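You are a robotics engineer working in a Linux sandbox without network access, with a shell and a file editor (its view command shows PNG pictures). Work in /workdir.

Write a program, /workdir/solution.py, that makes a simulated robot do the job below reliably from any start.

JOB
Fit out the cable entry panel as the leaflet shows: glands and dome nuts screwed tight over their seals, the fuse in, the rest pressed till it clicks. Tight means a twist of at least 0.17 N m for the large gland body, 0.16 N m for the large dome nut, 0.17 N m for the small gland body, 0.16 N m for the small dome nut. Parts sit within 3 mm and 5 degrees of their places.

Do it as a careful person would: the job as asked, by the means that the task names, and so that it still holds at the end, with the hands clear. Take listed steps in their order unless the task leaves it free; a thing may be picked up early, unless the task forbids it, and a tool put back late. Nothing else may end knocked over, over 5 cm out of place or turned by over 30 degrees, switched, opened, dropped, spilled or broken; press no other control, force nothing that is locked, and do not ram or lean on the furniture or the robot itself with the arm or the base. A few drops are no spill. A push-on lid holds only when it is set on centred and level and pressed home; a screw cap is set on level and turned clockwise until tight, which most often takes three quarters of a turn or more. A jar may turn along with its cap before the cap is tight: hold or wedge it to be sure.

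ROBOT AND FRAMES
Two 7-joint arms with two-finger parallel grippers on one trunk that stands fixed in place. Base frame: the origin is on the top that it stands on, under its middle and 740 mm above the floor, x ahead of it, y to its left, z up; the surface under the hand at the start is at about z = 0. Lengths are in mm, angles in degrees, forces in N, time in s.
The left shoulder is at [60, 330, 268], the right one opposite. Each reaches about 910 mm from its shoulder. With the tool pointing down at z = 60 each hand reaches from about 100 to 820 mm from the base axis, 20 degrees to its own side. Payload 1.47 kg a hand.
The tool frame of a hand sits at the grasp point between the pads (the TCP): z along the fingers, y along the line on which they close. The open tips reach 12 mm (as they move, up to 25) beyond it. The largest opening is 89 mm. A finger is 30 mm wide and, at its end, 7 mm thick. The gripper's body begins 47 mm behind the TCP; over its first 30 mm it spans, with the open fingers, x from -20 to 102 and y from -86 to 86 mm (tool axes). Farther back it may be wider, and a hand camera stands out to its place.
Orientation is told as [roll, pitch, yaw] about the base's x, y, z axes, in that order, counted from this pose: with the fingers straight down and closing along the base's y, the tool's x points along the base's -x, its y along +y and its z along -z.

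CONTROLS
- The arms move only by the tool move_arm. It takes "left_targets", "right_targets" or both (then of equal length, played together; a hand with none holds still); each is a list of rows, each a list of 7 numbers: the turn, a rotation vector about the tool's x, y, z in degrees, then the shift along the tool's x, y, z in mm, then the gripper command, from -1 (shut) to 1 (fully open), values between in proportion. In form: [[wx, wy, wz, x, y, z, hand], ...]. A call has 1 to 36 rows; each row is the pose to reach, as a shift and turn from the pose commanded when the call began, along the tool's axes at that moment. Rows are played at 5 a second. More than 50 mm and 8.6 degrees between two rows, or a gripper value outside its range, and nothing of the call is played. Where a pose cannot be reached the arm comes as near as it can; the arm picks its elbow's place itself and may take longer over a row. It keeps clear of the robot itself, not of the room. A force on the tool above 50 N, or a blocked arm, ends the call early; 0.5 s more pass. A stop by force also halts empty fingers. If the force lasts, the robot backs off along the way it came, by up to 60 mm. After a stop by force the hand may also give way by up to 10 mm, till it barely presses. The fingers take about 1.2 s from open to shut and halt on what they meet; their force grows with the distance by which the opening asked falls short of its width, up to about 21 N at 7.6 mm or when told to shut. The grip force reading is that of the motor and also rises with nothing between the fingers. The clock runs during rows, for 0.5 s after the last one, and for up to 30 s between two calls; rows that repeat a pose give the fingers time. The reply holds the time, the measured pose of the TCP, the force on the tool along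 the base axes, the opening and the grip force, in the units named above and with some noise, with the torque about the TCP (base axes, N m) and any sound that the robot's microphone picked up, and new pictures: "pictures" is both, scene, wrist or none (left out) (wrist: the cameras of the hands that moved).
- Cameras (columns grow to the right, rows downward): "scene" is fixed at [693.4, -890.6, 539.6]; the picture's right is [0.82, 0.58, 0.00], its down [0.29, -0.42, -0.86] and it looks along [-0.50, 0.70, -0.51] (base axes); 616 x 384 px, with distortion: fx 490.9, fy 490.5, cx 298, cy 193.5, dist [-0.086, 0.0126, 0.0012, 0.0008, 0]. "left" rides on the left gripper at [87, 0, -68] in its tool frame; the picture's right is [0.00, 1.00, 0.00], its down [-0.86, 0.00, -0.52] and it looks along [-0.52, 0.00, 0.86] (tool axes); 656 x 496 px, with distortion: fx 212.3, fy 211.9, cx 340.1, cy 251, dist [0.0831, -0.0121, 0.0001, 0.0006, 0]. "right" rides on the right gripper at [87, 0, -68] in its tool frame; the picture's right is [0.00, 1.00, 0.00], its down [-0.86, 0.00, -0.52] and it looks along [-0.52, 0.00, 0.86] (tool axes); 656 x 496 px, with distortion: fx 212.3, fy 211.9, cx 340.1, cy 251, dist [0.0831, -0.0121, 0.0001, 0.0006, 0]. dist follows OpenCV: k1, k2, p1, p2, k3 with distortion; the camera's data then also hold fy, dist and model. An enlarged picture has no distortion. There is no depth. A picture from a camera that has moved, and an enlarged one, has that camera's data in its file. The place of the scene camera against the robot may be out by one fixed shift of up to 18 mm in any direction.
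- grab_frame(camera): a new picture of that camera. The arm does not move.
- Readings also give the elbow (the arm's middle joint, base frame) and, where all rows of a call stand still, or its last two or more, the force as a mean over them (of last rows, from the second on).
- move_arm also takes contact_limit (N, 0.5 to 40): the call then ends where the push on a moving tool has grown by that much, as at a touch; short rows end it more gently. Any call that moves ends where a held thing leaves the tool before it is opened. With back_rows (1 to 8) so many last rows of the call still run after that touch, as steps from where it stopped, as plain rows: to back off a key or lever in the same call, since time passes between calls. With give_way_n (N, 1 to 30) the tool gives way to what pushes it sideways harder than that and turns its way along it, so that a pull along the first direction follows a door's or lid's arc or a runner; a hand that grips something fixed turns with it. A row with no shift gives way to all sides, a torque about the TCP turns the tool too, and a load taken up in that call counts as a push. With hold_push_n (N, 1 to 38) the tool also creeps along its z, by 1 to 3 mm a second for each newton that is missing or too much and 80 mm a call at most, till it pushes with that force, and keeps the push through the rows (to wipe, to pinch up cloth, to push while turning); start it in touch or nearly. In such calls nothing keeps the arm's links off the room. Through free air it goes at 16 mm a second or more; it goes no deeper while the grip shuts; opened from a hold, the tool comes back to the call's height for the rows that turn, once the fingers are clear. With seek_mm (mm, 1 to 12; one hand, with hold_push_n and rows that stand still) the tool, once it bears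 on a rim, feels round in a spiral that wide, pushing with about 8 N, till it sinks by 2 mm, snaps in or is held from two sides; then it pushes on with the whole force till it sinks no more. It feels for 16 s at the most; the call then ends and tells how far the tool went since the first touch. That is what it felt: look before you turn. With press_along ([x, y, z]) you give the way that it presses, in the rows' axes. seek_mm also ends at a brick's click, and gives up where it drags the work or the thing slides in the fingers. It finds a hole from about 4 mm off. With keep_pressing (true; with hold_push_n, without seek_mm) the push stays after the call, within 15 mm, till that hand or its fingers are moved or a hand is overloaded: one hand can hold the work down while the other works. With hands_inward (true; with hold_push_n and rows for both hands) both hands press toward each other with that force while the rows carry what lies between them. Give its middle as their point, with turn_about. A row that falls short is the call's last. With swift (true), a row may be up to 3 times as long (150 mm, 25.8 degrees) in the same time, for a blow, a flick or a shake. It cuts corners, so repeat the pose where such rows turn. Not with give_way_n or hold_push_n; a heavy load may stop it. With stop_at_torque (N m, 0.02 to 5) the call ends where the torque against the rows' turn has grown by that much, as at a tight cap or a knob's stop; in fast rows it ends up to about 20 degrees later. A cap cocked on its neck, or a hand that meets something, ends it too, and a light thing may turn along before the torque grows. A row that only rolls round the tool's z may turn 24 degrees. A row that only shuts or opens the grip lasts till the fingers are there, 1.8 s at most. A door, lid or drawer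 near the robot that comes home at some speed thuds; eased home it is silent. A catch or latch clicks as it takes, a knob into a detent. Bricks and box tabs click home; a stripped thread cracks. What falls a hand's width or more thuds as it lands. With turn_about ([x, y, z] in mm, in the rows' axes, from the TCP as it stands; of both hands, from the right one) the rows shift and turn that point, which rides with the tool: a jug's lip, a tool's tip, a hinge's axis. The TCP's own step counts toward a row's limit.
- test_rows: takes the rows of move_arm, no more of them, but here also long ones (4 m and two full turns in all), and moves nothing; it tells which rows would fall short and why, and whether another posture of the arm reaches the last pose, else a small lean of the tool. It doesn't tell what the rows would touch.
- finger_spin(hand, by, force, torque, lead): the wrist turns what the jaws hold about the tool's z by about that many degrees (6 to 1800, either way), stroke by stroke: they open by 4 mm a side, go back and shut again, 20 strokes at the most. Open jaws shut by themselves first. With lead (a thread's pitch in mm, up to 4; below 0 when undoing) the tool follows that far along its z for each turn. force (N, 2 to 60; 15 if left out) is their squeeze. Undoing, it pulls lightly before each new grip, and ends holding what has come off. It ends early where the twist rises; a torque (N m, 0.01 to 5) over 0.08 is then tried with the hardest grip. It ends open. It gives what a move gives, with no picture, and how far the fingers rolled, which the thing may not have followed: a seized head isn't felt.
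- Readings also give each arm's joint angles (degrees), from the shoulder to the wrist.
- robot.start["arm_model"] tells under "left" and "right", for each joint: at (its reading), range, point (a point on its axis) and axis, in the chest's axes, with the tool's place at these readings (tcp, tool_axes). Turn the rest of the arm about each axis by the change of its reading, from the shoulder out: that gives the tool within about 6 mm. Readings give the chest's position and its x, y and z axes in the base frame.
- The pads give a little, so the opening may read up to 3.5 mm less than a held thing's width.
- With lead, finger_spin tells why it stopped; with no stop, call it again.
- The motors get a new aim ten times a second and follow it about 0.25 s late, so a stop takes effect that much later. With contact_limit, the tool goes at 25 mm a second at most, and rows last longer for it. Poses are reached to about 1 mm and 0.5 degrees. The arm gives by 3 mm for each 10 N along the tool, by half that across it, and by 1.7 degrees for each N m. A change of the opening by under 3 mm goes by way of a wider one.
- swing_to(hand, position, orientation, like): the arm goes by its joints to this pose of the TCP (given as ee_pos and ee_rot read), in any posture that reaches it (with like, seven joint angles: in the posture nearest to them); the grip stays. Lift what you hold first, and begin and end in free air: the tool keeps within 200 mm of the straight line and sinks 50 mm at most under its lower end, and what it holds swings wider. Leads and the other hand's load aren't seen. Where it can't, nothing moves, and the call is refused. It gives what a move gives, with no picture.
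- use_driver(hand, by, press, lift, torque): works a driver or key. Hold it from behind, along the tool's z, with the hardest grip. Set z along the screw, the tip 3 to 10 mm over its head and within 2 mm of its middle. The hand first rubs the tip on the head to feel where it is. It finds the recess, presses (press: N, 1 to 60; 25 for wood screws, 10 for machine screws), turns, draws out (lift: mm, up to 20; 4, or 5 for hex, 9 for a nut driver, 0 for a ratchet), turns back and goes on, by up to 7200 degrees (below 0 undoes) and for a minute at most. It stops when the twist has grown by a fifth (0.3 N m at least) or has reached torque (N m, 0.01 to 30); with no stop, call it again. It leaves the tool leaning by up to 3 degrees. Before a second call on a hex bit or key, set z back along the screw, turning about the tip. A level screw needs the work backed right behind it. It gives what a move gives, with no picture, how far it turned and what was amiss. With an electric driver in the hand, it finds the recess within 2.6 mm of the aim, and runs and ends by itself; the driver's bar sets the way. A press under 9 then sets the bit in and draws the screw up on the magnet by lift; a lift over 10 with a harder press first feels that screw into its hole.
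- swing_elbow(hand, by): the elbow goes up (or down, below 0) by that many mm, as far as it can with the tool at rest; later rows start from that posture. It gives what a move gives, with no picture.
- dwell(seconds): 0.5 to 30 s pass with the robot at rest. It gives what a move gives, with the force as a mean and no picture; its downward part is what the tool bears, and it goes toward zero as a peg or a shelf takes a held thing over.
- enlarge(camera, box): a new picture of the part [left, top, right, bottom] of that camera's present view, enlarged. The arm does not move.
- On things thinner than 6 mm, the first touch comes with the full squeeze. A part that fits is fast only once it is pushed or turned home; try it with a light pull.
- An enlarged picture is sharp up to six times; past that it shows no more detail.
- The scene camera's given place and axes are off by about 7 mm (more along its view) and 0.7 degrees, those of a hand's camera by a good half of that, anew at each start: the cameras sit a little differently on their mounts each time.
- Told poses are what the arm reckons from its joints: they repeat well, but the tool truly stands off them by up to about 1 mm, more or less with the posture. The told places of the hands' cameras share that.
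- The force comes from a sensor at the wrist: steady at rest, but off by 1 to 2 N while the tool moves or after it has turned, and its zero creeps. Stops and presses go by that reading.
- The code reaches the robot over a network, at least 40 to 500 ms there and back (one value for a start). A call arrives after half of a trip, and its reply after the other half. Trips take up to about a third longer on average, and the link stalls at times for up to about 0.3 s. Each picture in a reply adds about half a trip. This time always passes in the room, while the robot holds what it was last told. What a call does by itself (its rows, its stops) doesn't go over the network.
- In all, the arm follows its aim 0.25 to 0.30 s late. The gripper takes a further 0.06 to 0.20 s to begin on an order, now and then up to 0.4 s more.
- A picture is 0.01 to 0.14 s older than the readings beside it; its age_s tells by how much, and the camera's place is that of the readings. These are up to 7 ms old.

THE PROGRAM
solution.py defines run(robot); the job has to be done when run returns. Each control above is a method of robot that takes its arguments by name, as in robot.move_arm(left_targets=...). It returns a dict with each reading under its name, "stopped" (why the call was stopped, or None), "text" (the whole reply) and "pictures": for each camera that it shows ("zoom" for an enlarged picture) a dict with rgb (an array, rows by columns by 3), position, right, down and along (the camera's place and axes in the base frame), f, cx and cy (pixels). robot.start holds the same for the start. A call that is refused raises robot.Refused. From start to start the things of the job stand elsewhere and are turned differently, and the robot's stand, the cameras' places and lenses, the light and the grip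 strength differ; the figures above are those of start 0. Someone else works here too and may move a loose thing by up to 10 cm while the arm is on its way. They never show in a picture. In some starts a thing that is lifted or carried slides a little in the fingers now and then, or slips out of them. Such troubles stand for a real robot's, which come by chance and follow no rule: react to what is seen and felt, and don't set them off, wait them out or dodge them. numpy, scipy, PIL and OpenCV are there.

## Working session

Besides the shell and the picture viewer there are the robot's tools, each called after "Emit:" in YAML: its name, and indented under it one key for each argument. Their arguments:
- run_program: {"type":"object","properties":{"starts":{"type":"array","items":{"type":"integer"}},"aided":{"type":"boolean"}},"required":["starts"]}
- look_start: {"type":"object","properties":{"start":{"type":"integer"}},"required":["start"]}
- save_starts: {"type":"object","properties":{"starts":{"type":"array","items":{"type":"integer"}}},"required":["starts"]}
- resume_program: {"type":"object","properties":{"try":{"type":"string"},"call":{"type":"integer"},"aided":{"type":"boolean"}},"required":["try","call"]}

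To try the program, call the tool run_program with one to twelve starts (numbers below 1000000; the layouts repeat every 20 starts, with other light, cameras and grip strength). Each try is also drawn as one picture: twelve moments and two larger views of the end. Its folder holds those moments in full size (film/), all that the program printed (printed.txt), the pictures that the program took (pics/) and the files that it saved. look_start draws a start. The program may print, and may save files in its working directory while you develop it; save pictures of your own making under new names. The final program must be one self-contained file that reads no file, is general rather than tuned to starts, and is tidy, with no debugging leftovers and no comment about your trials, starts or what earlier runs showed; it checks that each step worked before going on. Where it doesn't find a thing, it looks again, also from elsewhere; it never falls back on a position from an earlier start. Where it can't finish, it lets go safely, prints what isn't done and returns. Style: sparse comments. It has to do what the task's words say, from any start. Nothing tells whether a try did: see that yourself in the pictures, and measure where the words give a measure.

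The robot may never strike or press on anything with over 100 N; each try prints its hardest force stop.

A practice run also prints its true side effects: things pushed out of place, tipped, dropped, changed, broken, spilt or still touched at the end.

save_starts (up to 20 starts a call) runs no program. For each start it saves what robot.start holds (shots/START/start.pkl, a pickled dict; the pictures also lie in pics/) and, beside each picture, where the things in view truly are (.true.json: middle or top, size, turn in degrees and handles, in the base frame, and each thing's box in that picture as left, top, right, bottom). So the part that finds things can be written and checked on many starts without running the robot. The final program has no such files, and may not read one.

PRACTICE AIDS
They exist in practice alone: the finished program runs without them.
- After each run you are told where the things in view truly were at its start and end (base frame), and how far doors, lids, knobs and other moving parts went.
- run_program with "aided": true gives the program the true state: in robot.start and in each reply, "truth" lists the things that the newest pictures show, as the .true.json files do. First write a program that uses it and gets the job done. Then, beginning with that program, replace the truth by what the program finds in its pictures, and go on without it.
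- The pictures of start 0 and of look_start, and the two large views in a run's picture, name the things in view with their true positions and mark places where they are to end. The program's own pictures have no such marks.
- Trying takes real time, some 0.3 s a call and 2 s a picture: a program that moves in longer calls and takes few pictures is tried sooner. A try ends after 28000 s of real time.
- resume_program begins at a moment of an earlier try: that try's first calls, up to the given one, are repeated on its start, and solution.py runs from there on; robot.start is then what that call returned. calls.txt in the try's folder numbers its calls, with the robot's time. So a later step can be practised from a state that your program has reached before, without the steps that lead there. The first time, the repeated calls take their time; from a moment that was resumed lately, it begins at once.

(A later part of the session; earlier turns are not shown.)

```bash
cd /workdir; sed -n 110,760p runs/037_start369/calls.txt | awk '{print $2, $4}' | awk '{ if ($2==p) {n++} else { if (p!="") printf "%s:%s x%d; ", t, p, n; p=$2; n=1; t=$1 } } END {print p, n}' | cut -c1-5000
```

```text
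207.1:move_arm x1; 207.4:enlarge x1; 208.9:test_rows x1; 212.3:move_arm x1; 212.7:enlarge x1; 214.1:test_rows x1; 216.2:move_arm x1; 216.6:enlarge x1; 217.6:test_rows x7; 225.0:move_arm x1; 225.4:enlarge x1; 228.2:move_arm x1; 228.6:test_rows x12; 235.1:move_arm x1; 235.5:test_rows x18; 244.4:move_arm x1; 244.8:test_rows x18; 255.4:move_arm x1; 255.8:test_rows x36; 273.3:move_arm x1; 273.7:test_rows x36; 291.7:move_arm x1; 292.1:test_rows x30; 308.1:move_arm x1; 308.6:test_rows x36; 327.1:move_arm x1; 327.5:test_rows x36; 345.4:move_arm x1; 345.9:test_rows x36; 363.5:move_arm x1; 364.1:test_rows x24; 377.1:move_arm x1; 377.5:test_rows x41; 401.0:move_arm x1; 401.4:enlarge x1; 403.0:test_rows x1; 404.9:move_arm x1; 405.4:enlarge x1; 408.7:test_rows x31; 428.0:move_arm x1; 428.3:enlarge x2; 434.0:test_rows x1; 440.5:move_arm x1; 440.9:enlarge x2; 442.2:test_rows x7; 445.9:move_arm x1; 446.3:enlarge x1; 459.6:move_arm x1; 460.0:test_rows x28; 476.5:move_arm x1; 477.0:test_rows x22; 493.0:move_arm x1; 493.4:test_rows x16; 507.8:move_arm x1; 509.2:test_rows x16; 522.0:move_arm x1; 522.4:test_rows x24; 538.3:move_arm x1; 538.7:test_rows x22; 554.5:move_arm x1; 554.9:test_rows x16; 568.9:move_arm x1; 569.3:test_rows x23; 584.4:move_arm x1; 584.8:enlarge x1; 586.7:test_rows x1; 590.3:move_arm x1; 590.7:enlarge x1; 592.4:test_rows x1; 594.5:move_arm x1; 594.9:enlarge x1; 597.1:test_rows x1; 598.9:move_arm x1; 599.3:enlarge x1; 604.1:test_rows x1; 607.5:move_arm x1; 607.8:enlarge x1; 608.5:test_rows x1; 614.2:move_arm x1; 614.6:enlarge x1; 615.2:test_rows x1; 618.7:move_arm x1; 619.1:enlarge x1; 636.2:test_rows x1; 640.1:move_arm x1; 640.5:enlarge x1; 642.5:test_rows x1; 644.2:move_arm x1; 644.6:enlarge x1; 648.5:test_rows x1; 653.5:move_arm x1; 653.8:enlarge x1; 654.5:test_rows x1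; 657.3:move_arm x1; 657.7:enlarge x1; 658.4:test_rows x1; 664.2:move_arm x1; 664.6:enlarge x1; 680.7:test_rows x1; 683.9:move_arm x1; 684.4:enlarge x1; 686.6:test_rows x1; 688.3:move_arm x1; 688.7:enlarge x1; 693.4:test_rows x1; 699.2:move_arm x1; 699.6:enlarge x1; 700.2:test_rows x1; 703.8:move_arm x1; 704.1:enlarge x1; 704.8:test_rows x1; 709.7:move_arm x1; 710.1:enlarge x1; 727.4:test_rows x1; 731.0:move_arm x1; 731.4:enlarge x1; 733.6:test_rows x1; 735.3:move_arm x1; 735.7:enlarge x1; 740.4:test_rows x1; 744.0:move_arm x1; 744.4:enlarge x1; 745.0:test_rows x1; 750.8:move_arm x1; 751.1:enlarge x1; 751.7:test_rows x1; 755.2:move_arm x1; 755.6:enlarge x1; 772.9:test_rows x1; 774.7:move_arm x1; 775.0:enlarge x1; 777.3:test_rows x1; 779.0:move_arm x1; 779.4:enlarge x1; 783.8:test_rows x1; move_arm 1
```

```bash
cd /workdir; cat src/a_base.py | sed -n 1,125p; cat src/g_arm.py
```

```text
"""Fits out the cable entry panel: two glands, indicator, inlet, fuse holder, grommet, fuse and cap."""
from collections import namedtuple
from functools import cached_property
from itertools import chain

import cv2
import numpy as np
from scipy import ndimage
from scipy.optimize import least_squares
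from scipy.spatial.transform import Rotation

UP = np.array([0.0, 0.0, 1.0])
DOWN = np.diag([-1.0, 1.0, -1.0])


class Trouble(Exception):
    pass


# ---------------------------------------------------------------- geometry

def wrap(angle, period=360.0):
    return (angle + period / 2) % period - period / 2


def turn(axes, angles):
    return Rotation.from_euler(axes, angles, degrees=True).as_matrix()


def spin(vector):
    return Rotation.from_rotvec(vector, degrees=True).as_matrix()


def spin_of(matrix):
    return Rotation.from_matrix(matrix).as_rotvec(degrees=True)


def unit(vectors):
    return vectors / (np.linalg.norm(vectors, axis=-1, keepdims=True) + 1e-12)


def bearing(vector):
    return np.degrees(np.arctan2(vector[1], vector[0]))


class Pose(namedtuple("Pose", "p R")):
    def __call__(self, points):
        return np.asarray(points, float) @ self.R.T + self.p

    def __matmul__(self, other):
        return Pose(self(other.p), self.R @ other.R)

    def inverse(self):
        return Pose(-self.R.T @ self.p, self.R.T)

    def shifted(self, step):
        return Pose(self.p + step, self.R)

    def toward(self, other, share):
        return Pose(self.p + share * (other.p - self.p), self.R @ spin(share * spin_of(self.R.T @ other.R)))

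    def apart(self, other):
        return np.linalg.norm(np.r_[other.p - self.p, spin_of(self.R.T @ other.R)])

    @property
    def yaw(self):
        return bearing(self.R[:, 1]) - 90

    @property
    def tilt(self):
        return np.degrees(np.arccos(np.clip(self.R[2, 2], -1, 1)))


def level(point, yaw=0.0):
    return Pose(np.array(point, float), turn("z", yaw))


def hanging(point, yaw):
    return Pose(np.array(point, float), turn("z", yaw) @ DOWN)


def leaning(angle):
    """Leans a hand about its closing line, toward the camera's side."""
    return Pose(np.zeros(3), turn("y", -angle))


def polygon(radius, corners=40):
    angles = np.arange(corners) * 2 * np.pi / corners
    return radius * np.c_[np.cos(angles), np.sin(angles)]


def rectangle(x, y):
    return np.array([[x, y], [-x, y], [-x, -y], [x, -y]], float)


def keyed(x, y, chamfer):
    return np.array([[x, y - chamfer], [x - chamfer, y], [chamfer - x, y], [-x, y - chamfer], [-x, -y], [x, -y]])


def at_height(outline, z):
    return np.c_[outline, np.full(len(outline), float(z))]


def along(starts, ends, spacing):
    """Evenly spaced points on line segments, with each one's direction and segment."""
    counts = np.maximum(1, np.round(np.linalg.norm(ends - starts, axis=1) / spacing)).astype(int)
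    index = np.repeat(np.arange(len(starts)), counts)
    share = (np.arange(len(index)) - (np.cumsum(counts) - counts)[index] + 0.5) / counts[index]
    return starts[index] + share[:, None] * (ends - starts)[index], unit(ends - starts)[index], index


def around(ring, spacing):
    return along(ring, np.roll(ring, -1, axis=0), spacing)[:2]


def peak_of(values):
    return np.unravel_index(values.argmax(), values.shape)


def grid(*axes):
    return np.stack(np.meshgrid(*axes, indexing="ij"), -1).reshape(-1, len(axes))


# ---------------------------------------------------------------- arm

class Arm:
    """One arm, moved in the base frame. It keeps track of the commanded pose, from which rows count."""

    def __init__(self, robot, side):
        self.robot, self.side = robot, side
        self.sign = 1 if side == "left" else -1
        self.shoulder = np.array([60.0, 330.0 * self.sign, 0.0])
        self.snaps = self.pops = 0
        self.read(robot.start)
        self.asked = self.opening
        self.aim, self.fixes = self.pose, 1
        self.lens = View(robot.start["pictures"][side])
        self.seat = self.pose.inverse() @ self.lens.told
        self.mount = np.zeros(7)

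    def read(self, reply):
        def reading(name):
            return np.array(reply[f"{self.side}_{name}"], float)
        self.pose = Pose(reading("ee_pos"), turn("xyz", reading("ee_rot")) @ DOWN)
        self.force, self.moment = reading("contact_force"), reading("moment")
        self.opening, self.joints = float(reading("opening")), reading("joint angles")
        self.stopped = reply["stopped"] or ""
        self.short = "out of reach" in reply["text"]
        for line in reply["text"].splitlines():
            if line.startswith("heard:"):
                self.snaps += line.count("snap")
                self.pops += line.count("pop")
        keep("reply", self, reply)

    @property
    def clicks(self):
        """How many catches have been heard to take and not to come loose again."""
        return self.snaps - self.pops

    def azimuth(self, point):
        return bearing(point - self.shoulder)

    def twist(self, pose):
        """The hand's turn on the arm: 0 with the camera on the side away from the shoulder."""
        return wrap(pose.yaw - self.azimuth(pose.p) - 180)

    def wound(self):
        wrist = self.sign * self.joints[6]
        return wrist + wrap(self.twist(self.aim) - wrist)

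    def is_contorted(self):
        return self.aim.tilt < 150 or abs(wrap(self.sign * self.joints[6] - self.twist(self.aim))) > 45

    def point_at(self, radius, azimuth, z):
        return self.shoulder + level([0, 0, z], azimuth)([radius, 0, 0])

    def posed(self, point, twist):
        return hanging(point, self.azimuth(point) + 180 + twist)

    def rows(self, poses, opening=None):
        grip = np.clip((self.asked if opening is None else opening) / 44.4 - 1, -1, 1)
        rows, last = [], np.zeros(3)
        for pose in poses:
            step = self.aim.inverse() @ pose
            vector = spin_of(step.R)
            last = min((vector + 360 * k * unit(vector) for k in (0, -1, 1)), key=lambda v: np.linalg.norm(v - last))
            rows.append([*map(float, last), *map(float, step.p), float(grip)])
        return rows

    def reaches(self, poses, opening=None):
        poses = poses[::-1][::len(poses) // 24 + 1][::-1]
        try:
            reply = self.robot.test_rows(**{f"{self.side}_targets": self.rows(poses, opening)})
        except self.robot.Refused:
            return False
        return "fall short" not in reply["text"]

    def play(self, poses, **options):
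        self.read(self.robot.move_arm(**{f"{self.side}_targets": self.rows(poses)}, pictures="none", **options))
        path, self.aim = [self.aim] + poses, poses[-1]
        trace("   move", len(poses), options, self)
        if self.short or "hold_push_n" in options:
            self.aim, self.fixes = self.pose, 0
        elif self.stopped:
            path = [a.toward(b, share) for a, b in zip(path, path[1:]) for share in np.linspace(0, 1, 12)]
            self.aim, self.fixes = min(path, key=self.pose.apart), min(self.fixes, 1)
        return not (self.stopped or self.short)

    def line(self, goal, step=45.0, start=None):
        start = self.aim if start is None else start
        angle = np.linalg.norm(spin_of(start.R.T @ goal.R))
        count = int(np.ceil(max(np.linalg.norm(goal.p - start.p) / step, angle / 8, 1e-3)))
        return [start.toward(goal, k / count) for k in range(1, count + 1)]

    def follow(self, poses, **options):
        return all(self.play(poses[k:k + 36], **options) for k in range(0, len(poses), 36))

    def glide(self, poses):
        """Moves through free air, settles, and corrects the idea of the commanded pose by the reading."""
        path, load = [self.aim] + poses, np.linalg.norm(self.force)
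        if not self.follow(poses + poses[-1:]):
            return False
        if np.linalg.norm(self.force) > load + 12:
            trace("   BUMP")
            self.follow(self.line(path[-3:][0]))
            return False
        self.fixes = 1 if self.aim.apart(self.pose) > 2.5 else min(self.fixes + 1, 6)
        self.aim = self.aim.toward(self.pose, 1 / self.fixes)
        return True

    def go(self, goal, step=45.0):
        for _ in range(3):
            if self.glide(self.line(goal, step)):
                if self.aim.apart(goal) < 1.6:
                    return True
            elif "left the tool" not in self.stopped:
                break
        return False

    def swing(self, point):
        """Goes by its joints to hang over the point, with the whole arm in one upright plane."""
        pose, like = self.posed(point, 0), [-self.sign * float(self.azimuth(point)), 0, 0, 110, 0, 70, 0]
        try:
            self.read(self.robot.swing_to(hand=self.side, position=point.tolist(),
                                          orientation=[0, 0, float(wrap(pose.yaw))], like=like))
        except self.robot.Refused:
            return False
        trace("   swing", self.joints, self)
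        self.aim, self.fixes = self.pose, 1
        return True

    def jaws(self, opening):
        self.asked = opening
        self.play([self.aim])

    def lower(self, depth, limit, step=1.0):
        """Goes straight down. False if it met more than limit newtons on the way."""
        poses = self.line(self.aim.shifted(-depth * UP), step)
        return self.follow(poses + poses[-1:], contact_limit=limit)

    def lift(self, height, step=30.0):
        return self.go(self.aim.shifted(height * UP), step)

    def roll(self, angle, lead=0.0, rate=23.0, rest=0, **options):
        """Turns the hand clockwise, as seen from above, sinking by lead mm a turn."""
        shares = np.linspace(0, 1, int(np.ceil(abs(angle) / rate)) + 1)[1:]
        poses = [self.aim @ level(lead * angle / 360 * share * UP, angle * share) for share in shares]
        return self.follow(poses + poses[-1:] * rest, **options)

    def view_of(self, picture):
        view = View(picture, self.mount, self.lens.table)
        # The camera's place is taken from the hand's, so that what is seen and what is moved share one frame.
        view.hand = Pose(self.pose.p, view.told.R @ self.seat.R.T)
        view.told = view.hand @ self.seat
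        view.remount(self.mount)
        view.fingers = [block(view.hand, *corners) for corners in finger_blocks(self.opening)]
        keep("picture", self, picture, view)
        return view

    def picture(self):
        return self.view_of(self.robot.grab_frame(camera=self.side)["pictures"][self.side])

    def close_up(self, points):
        """An enlarged picture that takes in these points."""
        self.lens.told = self.pose @ self.seat
        self.lens.remount(self.mount)
        pixels = np.clip(np.nan_to_num(self.lens.project(points)), 0, self.lens.size - 1)
        half = np.clip((pixels.max(0) - pixels.min(0)) / 2, [55, 42], self.lens.size / 2)
        middle = np.clip((pixels.max(0) + pixels.min(0)) / 2, half, self.lens.size - half)
        box = [float(value) for value in np.r_[middle - half, middle + half]]
        return self.view_of(self.robot.enlarge(camera=self.side, box=box)["pictures"]["zoom"])
```

```bash
cd /workdir; cat src/f_room.py src/h_cell.py; cat dev/hooks.py dev/mode.py
```

```text
# ---------------------------------------------------------------- clearance

Box = namedtuple("Box", "pose half rounding")


def block(pose, low, high, rounding=0.0):
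    low, high = np.array(low, float), np.array(high, float)
    return Box(pose @ level((low + high) / 2), (high - low) / 2, rounding)


def column(pose, radius, height):
    return block(pose, [-radius, -radius, 0], [radius, radius, height], radius)


def solid_of(box):
    return Solid(*(box.pose(at_height(rectangle(*box.half[:2]), side * box.half[2])) for side in (-1, 1)))


def distance(box, points):
    """From each point to the box; below 0 inside."""
    pose, half, rounding = box
    x, y, z = np.moveaxis(np.abs((points - pose.p) @ pose.R) - half + [rounding, rounding, 0], -1, 0)
    side = np.hypot(np.maximum(x, 0), np.maximum(y, 0)) + np.minimum(np.maximum(x, y), 0) - rounding
    return np.hypot(np.maximum(side, 0), np.maximum(z, 0)) + np.minimum(np.maximum(side, z), 0)


def skin(low, high, spacing):
    counts = 2 + (np.subtract(high, low) / spacing).astype(int)
    points = grid(*map(np.linspace, low, high, counts))
    return points[(np.isclose(points, low) | np.isclose(points, high)).any(1)]


def tip_reach(opening):
    """How far the finger tips stand out beyond the TCP."""
    return np.sqrt(55.0 ** 2 - (opening / 2 - 8.935) ** 2) - 30.04


def finger_blocks(opening):
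    """Opposite corners of the boxes that make up both fingers, in tool axes."""
    tip, y = tip_reach(opening), opening / 2
    half = [([-15, y, tip - 18], [15, y + 7.5, tip]), ([-15, y, tip - 48], [15, y + 15, tip - 18]),
            ([-15, y, tip - 100], [15, y + 41, tip - 48])]
    return half + [([a[0], -b[1], a[2]], [b[0], -a[1], b[2]]) for a, b in half]


HAND_BODY = np.vstack([skin([-38, -60, -170], [38, 60, -70], 26), skin([66, -18, -92], [108, 18, -47], 19),
                       skin([-45, -45, -290], [45, 45, -195], 46)])
# The wrist stands out 76 mm to one side of the hand's axis. This takes in the sides and the camera's side.
WRIST = skin([-45, -120, -290], [45, 120, -200], 25)
GROUND = block(level([0, 0, 0]), [-2000, -2000, -50], [2000, 2000, 0])
TRUNK = [
    column(level([0, 0, 0]), 47, 86),
    block(level([0, 0, 0]), [-118, -31, 80], [78, 31, 106]),
    column(Pose(100 * UP, turn("y", -14)), 22, 700),
    column(level([60, 330, 0]), 66, 330),
    column(level([60, -330, 0]), 66, 330),
    column(level([0, 335, 0]), 48, 90),
    column(level([0, -335, 0]), 48, 90),
]


def hand_points(opening):
    fingers = [skin(low, high, [4, 4, 9] if high[2] > 0 else [8, 8, 16]) for low, high in finger_blocks(opening)]
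    return np.vstack(fingers + [HAND_BODY])


def fixture_boxes(panel):
    boxes = [block(panel, [-135, -60, -45], [135, 60, 0]), block(panel, [-157, -56, -45], [157, 56, -1]),
             block(panel, [-184, -13, -45], [184, 13, -36])]
    for end in (-1, 1):
        clamp = panel @ level([143 * end, 0, 0])
        boxes += [block(clamp, [-18, -15, 0], [18, 15, 4.5]), column(clamp @ level([4 * end, 0, 0]), 6, 9)]
    return boxes


def leaflet_boxes(leaflet):
    sheet = leaflet @ Pose(np.zeros(3), turn("x", -27))
    return [block(sheet, [-213, -2, 0], [213, 172, 299]), block(leaflet, [-900, 290, 0], [900, 400, 900])]


def clearances(boxes, poses, points):
    """The least distance of the hand's points from each box (rows) in each pose (columns)."""
    cloud = np.stack([pose(points) for pose in poses])
    return np.array([distance(box, cloud).min(1) for box in boxes])


# ---------------------------------------------------------------- the work place

MAX_TWIST = 165.0
SURVEY = [(430, -10, 0), (430, -55, 0), (430, -90, 0), (430, 35, 0)]


class Cell:
    """The working arm with what it knows of its surroundings."""

    def __init__(self, robot):
        self.robot = robot
        self.arm = self.panel = self.leaflet = self.rack = None
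        self.things, self.fitted, self.first_views, self.tried = [], [], [], []

    def fixtures(self):
        return TRUNK + fixture_boxes(self.panel) + leaflet_boxes(self.leaflet)

    def boxes(self, without=None):
        """All obstacles, but for one loose thing or what is fitted in one hole."""
        boxes = self.fixtures() + [thing.box() for thing in self.things if thing is not without]
        boxes += [column(pose, part.shape.radius, part.shape.height)
                  for part, pose in self.fitted if part.hole != without]
        return boxes if self.rack is None else boxes + [rack_box(self.rack)]

    def look(self, points, without=None):
        """A close-up of the points that knows what may hide them."""
        view = self.arm.close_up(points)
        boxes = view.fingers + ([] if self.rack is None else [rack_box(self.rack)])
        view.screens = [solid_of(box) for box in boxes + fixture_boxes(self.panel.shifted(-0.6 * UP))[:2]]
        for part, pose in self.fitted:
            if part is not without and np.linalg.norm(pose.p - points.mean(0)) < 90:
                view.screens += part.shape.placed(pose)
        return view

    def handiest(self, hands, *limits, **options):
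        return [hands[k] for k in self.ranking(hands, *limits, **options)]

    def ranking(self, hands, opening, without=None, twist=None, least=0.3, costs=0):
        """Which hand poses leave room all round, in order of how much, and of how little the wrist must turn."""
        arm, boxes, points = self.arm, self.boxes(without) + [GROUND], hand_points(opening)
        gaps = np.min([clearances(boxes, [hand.shifted(z * UP) for hand in hands], points) for z in (0, 40, 90)], 0)
        twists = np.array([arm.twist(hand) for hand in hands])
        wrists = np.array([np.linalg.norm((hand([0, 0, -280]) - arm.shoulder)[:2]) for hand in hands])
        cost = (np.clip(8 - gaps[:-1], 0, None) ** 2).sum(0) + np.clip(215 - wrists, 0, None) / 3
        cost += [abs(180 - hand.tilt) / 10 for hand in hands]
        cost += np.abs(twists - (arm.wound() if twist is None else twist)) / 40
        cost += np.clip(np.abs(twists) - 135, 0, None) / 5 if twist is None else 0
        # The robot itself refuses what would touch its own body.
        possible = (gaps[len(TRUNK):].min(0) > least) & (np.abs(twists) <= MAX_TWIST) & (wrists > 183)
        for old in self.tried:
            possible &= [np.linalg.norm(hand.p - old.p) > 15 or abs(wrap(hand.yaw - old.yaw, 180)) > 25
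                         for hand in hands]
        return [k for k in np.argsort(cost + costs) if possible[k]]

    def routes(self, goal):
        """Ways to a pose, lowest first: up, across straight or in an arc, and down."""
        arm = self.arm
        ends = arm.aim, goal
        twists = arm.wound(), arm.twist(goal)
        leans = [hanging(pose.p, pose.yaw).inverse() @ pose for pose in ends]
        radii = [np.linalg.norm((pose.p - arm.shoulder)[:2]) for pose in ends]
        lowest = max(pose.p[2] for pose in ends)
        shares = np.linspace(0, 1, 200)

        def between(first, last):
            return np.linspace(first, last, len(shares))

        angles = np.radians(between(*(arm.azimuth(pose.p) for pose in ends)))
        outward = np.c_[np.cos(angles), np.sin(angles)]
        ways = [between(arm.aim.p, goal.p)[:, :2] - arm.shoulder[:2]]
        ways += [(between(*radii) - pull * np.sin(np.pi * shares))[:, None] * outward for pull in (0, 70, 140, -90)]
        for z in [lowest] + [z for z in (125, 150, 190, 250, 330) if z > lowest + 10]:
            for way in ways:
                if np.linalg.norm(way, axis=1).min() < min(*radii, 230) - 15:
                    continue
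                turns = np.hypot(np.diff(bearing(way.T) + between(*twists)), leans[0].apart(leans[1]) / len(shares))
                lengths = np.linalg.norm(np.diff(way, axis=0), axis=1)
                cost = np.r_[0, np.cumsum(np.maximum(lengths / 45, turns / 8) + 1e-6)]
                across = [arm.posed(arm.shoulder + [*(np.interp(share, shares, axis) for axis in way.T), z],
                                    np.interp(share, [0, 1], twists)) @ leans[0].toward(leans[1], share)
                          for share in np.interp(np.linspace(0, cost[-1], int(cost[-1]) + 2), cost, shares)]
                up = arm.line(across[0]) if z > arm.aim.p[2] + 3 else []
                down = arm.line(goal, start=across[-1]) if z > goal.p[2] + 0.01 else []
                yield up, across[1:], down

    def way_to(self, goal, load=None, onward=None):
        """The first clear way to the goal from which the arm can also go on straight to the onward pose."""
        arm, boxes = self.arm, self.boxes() + [GROUND]
        points = hand_points(arm.opening) if load is None else np.vstack([hand_points(arm.opening), load])
        ends = clearances(boxes, [arm.aim, goal], points).min(1)
        margins = np.minimum(12.0, ends - 0.25 * np.abs(ends) - 0.5)
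        sequel = [] if onward is None else arm.line(onward, start=goal)
        refusals = 0
        for up, across, down in self.routes(goal):
            # Straight up is the way the hand came, so only the rest is checked.
            poses = (up or [arm.aim])[-1:] + across + down
            between = [a.toward(b, 0.5) for a, b in zip(poses, poses[1:])]
            if (clearances(boxes, poses + between, points).min(1) >= margins).all():
                if arm.reaches(up + across + down + sequel):
                    trace("  way to", goal.p, arm.twist(goal), "at", across[0].p[2])
                    return up + across + down
                refusals += 1
                if refusals > 5:
                    break
        trace("  no way to", goal.p, arm.twist(goal), refusals)
        return None

    def travel(self, goal, onward=None):
        way = self.way_to(goal, onward=onward)
        return way is not None and self.arm.glide(way)

    def straighten(self):
        """Lifts the hand high. If leaning it has left the arm in a twisted posture, that is undone."""
        arm = self.arm
        if arm.aim.p[2] < 335:
            arm.lift(340 - arm.aim.p[2], 45)
        if arm.is_contorted():
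            any(arm.swing(arm.point_at(430, azimuth, 360)) for azimuth in (arm.azimuth(arm.aim.p), -10 * arm.sign))

    def overhead(self, radius, azimuth, twist):
        """Swings high above everything to a survey pose and takes a picture."""
        arm = self.arm
        self.straighten()
        goal = arm.posed(arm.point_at(radius, arm.sign * azimuth, 340), twist)
        for up, across, down in self.routes(goal):
            if arm.reaches(up + across + down):
                arm.glide(up + across + down)
                break
        return arm.picture()

    def choose_arm(self):
        """Takes the arm nearer to the panel and lifts the other out of the way."""
        arms = [Arm(self.robot, side) for side in ("left", "right")]
        panel = find_panel([View(picture) for picture in self.robot.start["pictures"].values()])
        for arm in arms:
            arm.go(Pose(np.r_[arm.aim.p[:2], 380.0], arm.aim.R))
        for twist in (0, 90, -90):
            if panel is None:
                for arm in arms:
                    arm.roll(arm.wound() - twist, rest=1)
                scene = View(self.robot.grab_frame(camera="scene")["pictures"]["scene"])
                panel = find_panel([arm.picture() for arm in arms] + [scene])
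        if panel is None:
            raise Trouble("the panel was not found")
        self.arm, idle = sorted(arms, key=lambda arm: np.linalg.norm(panel.p - arm.shoulder))
        outward = unit((idle.aim.p - idle.shoulder) * [1, 1, 0])
        idle.go(Pose(idle.shoulder + 330 * outward + 780 * UP, spin(90 * np.cross(outward, UP)) @ idle.aim.R))

    def get_bearings(self):
        """Finds panel and leaflet and calibrates the hand camera on the panel's holes."""
        arm = self.arm
        arm.jaws(0)
        views = [self.overhead(*pose) for pose in SURVEY]
        arm.lens.table = np.median([view.table_colour() for view in views], axis=0)
        for view in views:
            view.table = arm.lens.table
        for extra in ((360, -30, 90), (360, -30, -90), None):
            self.panel = find_panel(views)
            if self.panel is not None:
                arm.mount, self.panel, support = calibrate(views, self.panel)
                self.leaflet = find_leaflet(views, self.panel)
                if self.leaflet is not None and support > 0.4:
                    break
            if extra is None:
                raise Trouble("the panel and the leaflet could not be made out")
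            views.append(self.overhead(*extra))
        corners = self.panel(at_height(rectangle(118, 68), 0))
        for z in (135, 170):
            near = []
            for twist in (-135, -45, 45, 135):
                goal = arm.posed(self.panel.p, twist)
                if self.travel(arm.posed(np.r_[goal([-50, 0, 0])[:2], z], twist)):
                    near.append(arm.close_up(corners))
            arm.mount, self.panel, support = calibrate(views + near, self.panel)
            if len(near) > 2 and support > 0.6:
                for view in views:
                    view.remount(arm.mount)
                self.first_views = views
                self.rack, self.things = take_stock(views, self.fixtures(), self.panel.p)
                return
        raise Trouble("the hand camera could not be calibrated")

    def survey(self, poses, heights):
        """Takes stock anew. Returns further places where something may have fallen, seen at these heights."""
        self.straighten()
        self.arm.jaws(0)
        views = [self.overhead(*pose) for pose in poses]
        known, self.things, self.rack = self.things, [], None
        on_panel = things_on(self.panel, views, self.first_views, self.boxes()[len(self.fixtures()):])
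        self.rack, self.things = take_stock(views, self.boxes(), self.panel.p)
        for thing in self.things:
            new = all(old.stray or np.linalg.norm(old.foot - thing.foot) > 8 for old in known)
            thing.stray = new and not thing.racked
        suspects = on_panel + [thing for z in heights for thing in faint_things(views, self.boxes(), self.panel.p, z)]
        trace("stock", len(self.things), [(thing.foot.round(), round(thing.doubt, 1)) for thing in self.things + suspects if thing.stray])
        return suspects


# ---- dev hooks
import pickle, builtins, time
LOG=open('log.txt','w'); DEV={'t':0,'truth':{},'n':0,'data':[]}
def fmt(x):
    if isinstance(x,Arm):
        a=x; ex=[l[:130] for l in DEV.get('text','').split('\n') if not l.startswith(('left_','right_','t:','chest','left joints','right joints','stopped','stops so'))]
        return f"p{fmt(a.pose.p)} e{fmt(a.pose.p-a.aim.p)} yaw{a.pose.yaw%360:.1f} F{fmt(a.force)} M{a.moment[2]:.2f} o{a.opening} q7 {a.joints[6]} {a.stopped[:18]+a.stopped[28:90]} {ex or ''}"
    if isinstance(x,Pose): return f"<{fmt(x.p)} y{wrap(x.yaw):.1f} t{min(x.tilt,180-x.tilt):.1f}>"
    if isinstance(x,(np.ndarray,np.floating,float)): return str(np.round(np.asarray(x,float),2).tolist()).replace(', ',',')
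    if isinstance(x,(list,tuple)): return '['+','.join(fmt(v) for v in x)+']'
    if isinstance(x,dict): return '{'+','.join(f'{k}:{fmt(v)}' for k,v in x.items())+'}' if x else ''
    return str(x)
def trace(*a): builtins.print(f"{DEV['t']:.0f}",*map(fmt,a),file=LOG,flush=True)
def keep(kind,*a):
    if kind=='reply':
        r=a[1]; DEV['t']=r['t']; DEV['text']=r['text']
        for t in r.get('truth') or []: DEV['truth'][t['name']]=t
    if kind=='picture':
        DEV['n']+=1; DEV['last']=dict(a[1],position=a[2].told.p); DEV['arm']=a[0]; DEV['view']=a[2]
    if kind=='case':
        pickle.dump(dict(zip(('tag','name','extra'),a),picture=DEV['last'],mount=DEV['arm'].mount,table=DEV['arm'].lens.table,hand=tuple(DEV['view'].hand),opening=DEV['arm'].opening,truth=DEV['truth'].get(a[1]),t=DEV['t']),open('cases.pkl','ab'))
    if kind=='setup':
        c=a[0]; arm=c.arm
        pickle.dump(dict(mount=arm.mount,panel=tuple(c.panel),leaflet=tuple(c.leaflet),truth=dict(DEV['truth']),side=arm.side,table=arm.lens.table,opening=0),open('setup.pkl','wb'))
    if kind=='fitted' and a[1].kind in('body','nut') and DEV['truth']:
        a[0].arm.picture(); trace(' YAWS',{n[:9]:t['yaw'] for n,t in DEV['truth'].items() if 'body' in n or 'nut' in n})
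    if kind=='end' and 'END' in globals(): END(a[0])
def truth(part,pose):
    t=DEV['truth'].get(part.name)
    if not t or DEV.get('seen',{}).get(part.name)!=DEV['n']: return ''
    h=t['size'][2]; e=pose([0,0,h/2])-t['centre']
    return f"TRUTH e{fmt(e)} foot{t['foot_top_z'][0]} yaw{t['yaw']} eyaw{wrap(pose.yaw-t['yaw'],part.shape.period or 1e-9):.1f} tilt{t['tilt']}"
class Spy:
    def __init__(s,r): s.r=r; s.start=r.start; s.Refused=r.Refused
    def __getattr__(s,n):
        f=getattr(s.r,n)
        def g(**k):
            r=f(**k)
            for t in r.get('truth') or []: DEV['truth'][t['name']]=t; DEV.setdefault('seen',{})[t['name']]=DEV['n']+(n in('enlarge','grab_frame'))
            if n=='test_rows' and 'fall short' in r['text']: trace('   test:',r['text'][:150])
            return r
        return g
def chosen(robot):
    return PARTS
```

```bash
cd /workdir; sed -n 1,330p src/i_job.py
```

```text
# ---------------------------------------------------------------- the job

PITCH = 1.5
TIGHT = 0.36
MAX_LEAN = -78
# For each kind of part: how far above its seat it stops, by how much that may be off, the push, and the shifts
# along the tool's x at which it is tried. Those with a single try are felt into place instead.
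INSERTION = {"body": (6, 1.8, 4.5, (0, 0.7, -0.7)), "nut": (6, 3, 4.5, (0, 0.7, -0.7)),
             "seal": (1, 2, 8, (0,)), "snap": (0, 2.5, 8, (0,)),
             "fuse": (2.5, 3, 7, (0.4, 1.1, -0.3)), "cap": (1.3, 2.5, 4, (0, 0.7, -0.7))}
OTHER_SURVEY = [(330, 30, 60), (330, -20, 60), (330, -65, 60), (380, -100, -40), (520, -45, -90), (520, 0, -60)]


STANDING = level([0, 0, 0])

# Square: the hand's yaw when it is square on the part. Lean: that for putting the part down, if it is only to be moved.
Grip = namedtuple("Grip", "hand square width opening lean")
Sighting = namedtuple("Sighting", "part rest pose support weight views")


class Setback(Exception):
    """A step went wrong in a way that starting over with the part may mend."""


def off_colour(part, pose, view):
    """How far the colour of what is seen at the top of a standing part is from the part's own."""
    ring = around(part.shape.solids[-1].high * [0.85, 0.85, 1], 1.5)[0]
    return np.nan_to_num(tone_gap(np.nanmedian(view.at(view.tones, pose(ring)), axis=0), part.tone), nan=9.0)


def is_lying(pose):
    return 20 < pose.tilt < 160


def sighting(part, rest, pose, support, views):
    edges = np.mean([len(part.shape.visible(pose, view)[0]) for view in views])
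    return Sighting(part, rest, pose, support, (support - 0.2) * np.sqrt(edges), views)


def confirm(part, rest, pose, views):
    """A sighting of the part resting this way about here, which tells how well that agrees with the views."""
    shape, floor = part.shape, pose @ rest.inverse()
    spread = [2, 2, 0.5 if rest is STANDING else 1, 0, 0, 4 if shape.period or is_lying(rest) else 0]
    pose, support = refine(shape, views, pose, spread, frame=floor)
    if rest is STANDING:
        support -= 0.4 * max(0.0, off_colour(part, pose, views[0]) - 1)
    if len(views) > 1 and floor.p[2] < 2.5:
        support += 0.6 * min(0.0, np.mean([standing_out(shape, pose, view) for view in views]) - 0.7)
    return sighting(part, rest, pose, support, views)


def recognise(part, views, foot, reach, rest=STANDING, first_yaw=0):
    """The best sighting of the part standing or lying near this place."""
    steps = np.linspace(-reach, reach, 2 * int(reach / 0.9) + 1)
    yaws = first_yaw + np.arange(0, 90 if is_lying(rest) else part.shape.period or 1, 6)
    pose, _ = search(part.shape, views[:1], [level(foot, yaw) @ rest for yaw in yaws], grid(steps, steps, [0]), 0.7)
    return confirm(part, rest, pose, views)


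def recognise_fallen(part, views, foot):
    """Sightings of the part in each way in which it can come to rest on a level floor."""
    rests = [STANDING] + [rest for rest in part.shape.toppled() if is_lying(rest) or part.kind not in REVERSIBLE]
    return [recognise(part, views, foot, 14, rest, yaw)
            for rest in rests for yaw in range(0, 360 if is_lying(rest) else 1, 90)]


def recognise_propped(part, views, foot):
    """Sightings of the part at any tilt and height, as when it has come to rest on or against something."""
    shape, steps = part.shape, np.arange(-24, 25, 3)
    turns = [turn("zyz", [roll - heading, tilt, heading])
             for tilt in range(0, 91 if part.kind in REVERSIBLE else 181, 15)
             for heading in np.linspace(0, 360, 1 + int(22 * np.sin(np.radians(tilt))), endpoint=False)
             for roll in range(0, shape.period or 1, 20)]
    sightings = []
    for guess in hunt(shape, views, turns, foot + grid(steps, steps, np.arange(3, 40, 3)))[:40]:
        spread, frame = [3, 3, 3, 10, 10, 10 if shape.period else 0], Pose(guess(shape.middle), guess.R)
        pose, support = refine(shape, views, guess, spread, (2.5, 1.5, 1, 0.6, 0.4), frame)
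        rest = shape.resting(turn("z", -bearing(pose.R[:, 2])) @ pose.R)
        sightings.append(sighting(part, rest, pose, support, views))
    return sightings


def is_distinct(seen):
    """False for a sighting of a lying fuse that may as well be a straight edge of something else."""
    if seen.part.shape is not FUSE or not is_lying(seen.pose):
        return True
    if seen.support < (0.3 if seen.pose(FUSE.middle)[2] < 6 else 0.56):
        return False
    slid = [seen.pose @ level(side * FUSE.height * UP) for side in (-1, 1)]
    return all(refine(FUSE, seen.views, pose, [1, 1, 0, 0, 0, 0])[1] < 0.7 * seen.support for pose in slid)


def lean_for(held):
    """The lean of the hand in which a part that is held like this stands upright."""
    return np.degrees(np.arctan2(-held.R[0, 2], -held.R[2, 2]))


def pad_cover(shape, held, tip):
    """How long a stretch of the part the pads would bear on."""
    x, y, z = held(shape.surface).T
    between = (np.abs(x) < 15) & (z < tip)
    touched = (y > y.max(where=between, initial=0) - 0.12) & (np.abs(x) < 14.3) & (z < tip - 0.7)
    return np.hypot(np.ptp(x[touched]), np.ptp(z[touched])) if touched.any() else 0.0


def holds_on(shape, rest, goal):
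    """A resting part's width, and holds on it: their cost, the hand, and its lean for giving the part the goal tilt."""
    low, high = rest(shape.corners).min(0), rest(shape.corners).max(0)
    width = high[1] - low[1]
    tip, fingers = tip_reach(width), np.vstack([hand_points(width), hand_points(width + 10)])
    # A part that is let go of a little short of upright falls the rest of the way by itself.
    slack = 5 if goal else 0.45 * np.degrees(np.arctan(shape.solids[0].low[:, 1].max() / shape.middle[2]))
    holds = {}
    for lean in (25, 18, 10, 0, -15):
        exact = lean - rest.tilt + goal
        final = float(np.clip(-66, exact, exact + slack))
        tipped = hanging([0, 0, 0], 0) @ leaning(final)
        lowest = hanging([0, low[1] + width / 2, 0], 180) @ leaning(lean) @ level(-tip * UP)
        lowest = lowest.shifted(-lowest(fingers)[:, 2].min() * UP)
        for x, z in grid(range(-11, 32, 3), np.arange(1, high[2] - 2, 2)) if final > MAX_LEAN else ():
            hand = lowest.shifted([x, 0, z])
            held = hand.inverse() @ rest
            drop = max(0.0, (tipped @ held)(shape.corners)[:, 2].min() - tipped(fingers)[:, 2].min() + 1.5)
            cover, middle = pad_cover(shape, held, tip), held(shape.middle)
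            if abs(goal - rest.tilt) < 1 and abs(middle[0]) < 11.5 and middle[2] < tip - 1.5:
                cover = max(cover, 4.1)
            if drop < (8 if goal else 4) and cover > 4:
                cost = drop + 40 / cover + 2 * (final - exact) / slack + abs(final) / 5 + (z < 2) + abs(x) / 15
                holds.setdefault((lean, x // 6, z // 8), []).append((cost, hand, final))
    return width, [min(group, key=lambda hold: hold[0]) for group in holds.values()]


def measure_held(shape, view, guess):
    """The pose of a part in the fingers, where it may have slid and tipped between the pads."""
    closing = view.hand.R[:, 1]
    middle = guess([0, 0, shape.height / 2])
    across = unit(np.cross(closing, middle - view.pose.p))
    frame = Pose(middle, np.c_[across, closing, np.cross(across, closing)])
    pose, support = refine(shape, [view], guess, [1, 0.6, 0, 0.7, 1.5, 0.7], frame=frame)
    if support < 0.55:
        poses = [frame @ Pose(np.zeros(3), turn("y", angle)) @ frame.inverse() @ guess for angle in range(-24, 25, 4)]
        shifts = grid(np.arange(-8, 8.1, 0.5), [-0.5, 0, 0.5], np.arange(-8, 8.1, 2)) @ frame.R.T
        start, _ = search(shape, [view], poses, shifts, 0.5)
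        slid, better = refine(shape, [view], guess, [4, 0.6, 3, 0.7, 8, 0.7], (1, 0.6, 0.4), frame, start)
        if better > support + 0.1:
            return slid, better
    return pose, support


class Job(Cell):
    def __init__(self, robot):
        super().__init__(robot)
        self.part = self.held = self.lean = None
        self.width = 0.0
        self.clicks = self.catches = 0
        self.doubts = []

    # ------------------------------------------------------------ fetching

    def hover(self, thing, part):
        """Brings the camera as nearly over the thing as it can go and looks at it."""
        arm = self.arm
        width = part.shape.across(0)
        grip = thing.foot + (part.tips + tip_reach(width)) * UP
        hands = self.handiest([arm.posed(grip, twist) for twist in range(-165, 166, 15)], width + 12, thing)
        others = [arm.posed(grip, twist) for twist in (0, 60, -60, 120, -120)]
        for hand in hands[:4] + others:
            for offset, z in ((87, 125), (87, 175), (45, 135), (45, 200)):
                goal = Pose(np.r_[hand([-offset, 0, 0])[:2], z + thing.foot[2]], hand.R)
                clear = clearances(self.boxes(), [goal], hand_points(arm.opening)).min() > 12
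                if clear and abs(arm.twist(goal) - arm.twist(hand)) < 60 and self.travel(goal):
                    side = 66 if thing.racked and thing.radius < 4 else 42 if thing.stray else 36
                    return self.look(thing.foot + grid([-side, side], [-side, side], [0, 32]))
        return None

    def look_aslant(self, thing, yaw):
        """A view of the thing from further back, with the hand as near to this yaw as it can go."""
        arm = self.arm
        for turned in (0, 30, -30, 60, -60):
            goal = hanging(np.r_[thing.foot[:2], arm.aim.p[2]], yaw + turned) @ level([15, 0, 0])
            clear = clearances(self.boxes(), [goal], hand_points(arm.opening)).min() > 12
            if clear and abs(arm.twist(goal)) < MAX_TWIST and self.travel(goal):
                break
        view = self.look(thing.foot + grid([-44, 44], [-44, 44], [0, 36]))
        keep("case", "aslant", self.part.name, thing.foot)
        return view

    def make_out(self, thing, part, standing):
        """A sighting from several sides of a thing that is either the one seen standing or the part, fallen."""
        def best_of(sightings):
            ranked = sorted(sightings, key=lambda seen: -seen.weight)
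            return next((seen for seen in ranked if self.has_room_for(seen) and is_distinct(seen)), None)

        arm = self.arm
        views = standing.views + [self.look_aslant(thing, arm.aim.yaw)]
        best = best_of([recognise(standing.part, views, thing.foot, 14)] + recognise_fallen(part, views, thing.foot))
        trace(" level", best and (best.part.name, round(best.rest.tilt), best.support, best.weight, truth(best.part, best.pose)))
        props = self.boxes(thing)[len(TRUNK):]
        if (best and best.support > 0.6) or min(distance(box, thing.foot + 10 * UP) for box in props) > 25:
            return best if best and best.support > 0.36 and best.weight > 2 else None
        twists = np.sort(wrap(arm.twist(arm.aim) + np.array([90, 180, 270])))
        views = views[1:] + [self.look_aslant(thing, arm.posed(thing.foot, twist).yaw) for twist in twists]
        sightings = recognise_propped(part, views, thing.foot)
        if best:
            again = confirm(best.part, best.rest, best.pose, views)
            trace(" level4", again.support, again.weight)
            sightings.append(again._replace(weight=1.15 * again.weight))
        best = best_of(sightings)
        trace(" propped", best and (best.part.name, round(best.rest.tilt), best.support, best.weight, truth(best.part, best.pose)))
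        return best if best and best.support > 0.4 and best.weight > 2.7 else None

    def examine(self, thing, part, view):
        """A sighting of what the thing is, if it is any part that is standing, or this one in any position."""
        reach, least = 14.0 if thing.stray else 9.0, 0.36
        if thing.racked and thing.radius < 4:
            steps = np.arange(-6, 6.1)
            rack, _ = search(RACK, [view], [self.rack @ level([0, 0, 0], yaw) for yaw in range(-4, 5)],
                             grid(steps, steps, [0]), 1.0)
            thing.foot, reach, least = rack(SOCKETS[1]), 2.0, 0.45
        done = [fitted.name for fitted, _ in self.fitted]
        left = [other for other in PARTS if other.name not in done]
        kin = [other for other in left if (other.kind == "fuse") == (part.kind == "fuse")]
        best = max((recognise(other, [view], thing.foot, reach) for other in kin), key=lambda seen: seen.support)
        keep("case", "high", part.name, thing.foot)
        trace(" examine", thing.foot, best.part.name, best.support, truth(best.part, best.pose))
        if not thing.racked and (thing.stray or best.support < 0.45):
            best = self.make_out(thing, part, best)
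        if best is None or best.support < least:
            return None
        corners, middle = best.pose(best.part.shape.corners), best.pose(best.part.shape.middle)
        floor = corners[:, 2].min()
        thing.foot = np.r_[middle[:2], floor if abs(floor - thing.foot[2]) > 2.2 else thing.foot[2]]
        thing.radius = np.linalg.norm((corners - middle)[:, :2], axis=1).max() - 2
        thing.is_not, thing.doubt = {other.name for other in PARTS if other is not best.part}, -5.0
        rack_in_use = any(is_racked(other) for other in left if other is not best.part)
        self.things = [thing] + [other for other in self.things if (rack_in_use or not other.racked)
                                 and np.linalg.norm(other.foot - thing.foot) > max(10, thing.radius + 2)]
        return best

    def has_room_for(self, seen):
        """False if the part would be sunk into the table, the leaflet, the panel, its feet or a fitted part."""
        part, pose = seen.part, seen.pose
        points, core = pose(part.shape.surface), pose(part.shape.surface * [0.8, 0.8, 1])
        if any(distance(box, pose(part.shape.middle)) < 0 for box in leaflet_boxes(self.leaflet) + [GROUND]):
            return False
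        if any(distance(box, points).min() < -2 for box in fixture_boxes(self.panel)[2:]):
            return False
        sunk = distance(block(self.panel, [-135, -60, -4], [135, 60, -1.8]), core) < 0
        for centre, outline in HOLES.values():
            reach = np.linalg.norm(outline, axis=1).max()
            sunk &= np.linalg.norm((core - self.panel([*centre, 0]))[:, :2], axis=1) > reach
        inside = np.zeros(len(core), bool)
        for other, seat in self.fitted:
            if other.hole != part.hole or is_lying(pose):
                inside |= np.any([solid.contains(core) for solid in other.shape.placed(seat)], axis=0)
        return sunk.mean() < 0.03 and inside.mean() < 0.25

    def perches(self, part):
        """Its own place, the fitted parts and the rack, on which a part that has fallen does not show from high up."""
        tops = {part.hole: 0} | {other.hole: other.seat + other.shape.height for other, _ in self.fitted}
        feet = [self.panel([*HOLES[hole][0], max(0, top - 22 - PANEL_TOP)]) for hole, top in tops.items()]
        feet += [] if self.rack is None else [self.rack([*socket[:2], RACK.height]) for socket in SOCKETS]
        return [Thing(foot, 16, part.tone, 2.5, True) for foot in feet]

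    def find(self, part, afresh):
        """Goes through the likely things and gives those that are the part; surveys the table when they run out."""
        def doubt(thing):
            misses = sum(np.linalg.norm((hand.p - thing.foot)[:2]) < 25 for hand in self.tried)
            unlikely = 2 * (not thing.stray) + np.linalg.norm((thing.foot - lost_at)[:2]) / 1000
            return thing.unlike(part) + misses / 2 + afresh * unlikely

        lost_at = self.arm.pose.p
        # Of a standing indicator only the lens shows, for its collar mirrors the table.
        heights = (3, 30) if part.shape is INDICATOR else (3,)
        for survey in (None, SURVEY, OTHER_SURVEY)[afresh:]:
            suspects = self.survey(survey, heights) if survey else []
            suspects += self.perches(part) if survey is SURVEY else []
            for thing in sorted(self.things + suspects, key=doubt):
                if part.name not in thing.is_not and thing.unlike(part) < 3.5:
                    thing.is_not.add(part.name)
                    view = self.hover(thing, part)
                    seen = view and self.examine(thing, part, view)
                    if seen and seen.part is part:
                        centred = np.linalg.norm((seen.pose.p - self.hole(part).p)[:2]) < 2.5
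                        if centred and seen.pose.tilt < 5 and seen.pose.p[2] < part.entry - 2:
                            self.things.remove(thing)
                            return
                        yield thing, seen
                    elif not (seen or survey or thing.stray):
                        break

    def fitting_grips(self, part, seen, thing):
        """Ways to grip a standing part from which it can be fitted, best first."""
        shape, yaw = part.shape, seen.pose.yaw
        squares = {0: [range(0, 360, 15)], 60: [range(0, 360, 60)], 360: [(0, 180), (90, 270)]}[shape.period]
        for skew in (0, 10, 20) if shape.period else (0,):
            for angles in squares:
                width, opening = shape.across(angles[0]), shape.across(angles[0] + skew) + 11
                point = thing.foot + (part.tips + tip_reach(width)) * UP
                hands = [hanging(point, yaw + angle + side) for angle in angles for side in {-skew, skew}]
                for hand in self.handiest(hands, opening, thing, least=1.5)[:5]:
                    angle = min(angles, key=lambda angle: abs(wrap(hand.yaw - yaw - angle)))
                    seated = hanging(self.hole(part).p, self.panel.yaw + angle)
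                    if shape.period < 360 or abs(self.arm.twist(seated)) < MAX_TWIST - 5:
                        yield Grip(hand, yaw + angle, width, opening, None)

    def other_grips(self, part, seen, thing):
        """Ways to grip a part so as to stand it up, to lay it on its side, or else just to move it."""
        shape, rest = part.shape, seen.rest
        heading = (seen.pose @ rest.inverse()).yaw
        alike = 180 if part.kind in REVERSIBLE and abs(rest.tilt - 90) < 3 else 360
        alike = min(shape.period or 30, 180) if abs(wrap(rest.tilt, 180)) < 3 else alike
        tiers = [] if rest.tilt < 3 else [(0, 90 if rest.tilt > 120 else 0)]
        squarest_first = sorted(range(0, alike, 15), key=lambda about: (abs(wrap(about, 90)), about % 180))
        tiers += [(about, rest.tilt) for about in squarest_first]
        for margin, least in ((10, 0.6), (6, 0.3)):
            for about, goal in tiers:
                width, holds = holds_on(shape, level([0, 0, 0], about) @ rest, goal)
                holds = [(cost, level(thing.foot, heading - about + yaw) @ hand, lean)
                         for cost, hand, lean in holds for yaw in range(0, 360, alike)]
                if holds:
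                    (costs, hands, leans), grips = zip(*holds), {}
                    for k in self.ranking(hands, width + margin, thing, least=least, costs=5 * np.array(costs)):
                        grip = Grip(hands[k], hands[k].yaw, width, width + margin, leans[k])
                        grips.setdefault((round(grip.square), round(grip.lean)), grip)
                    yield from list(grips.values())[:6]

    def fetch(self, part, thing, seen):
```

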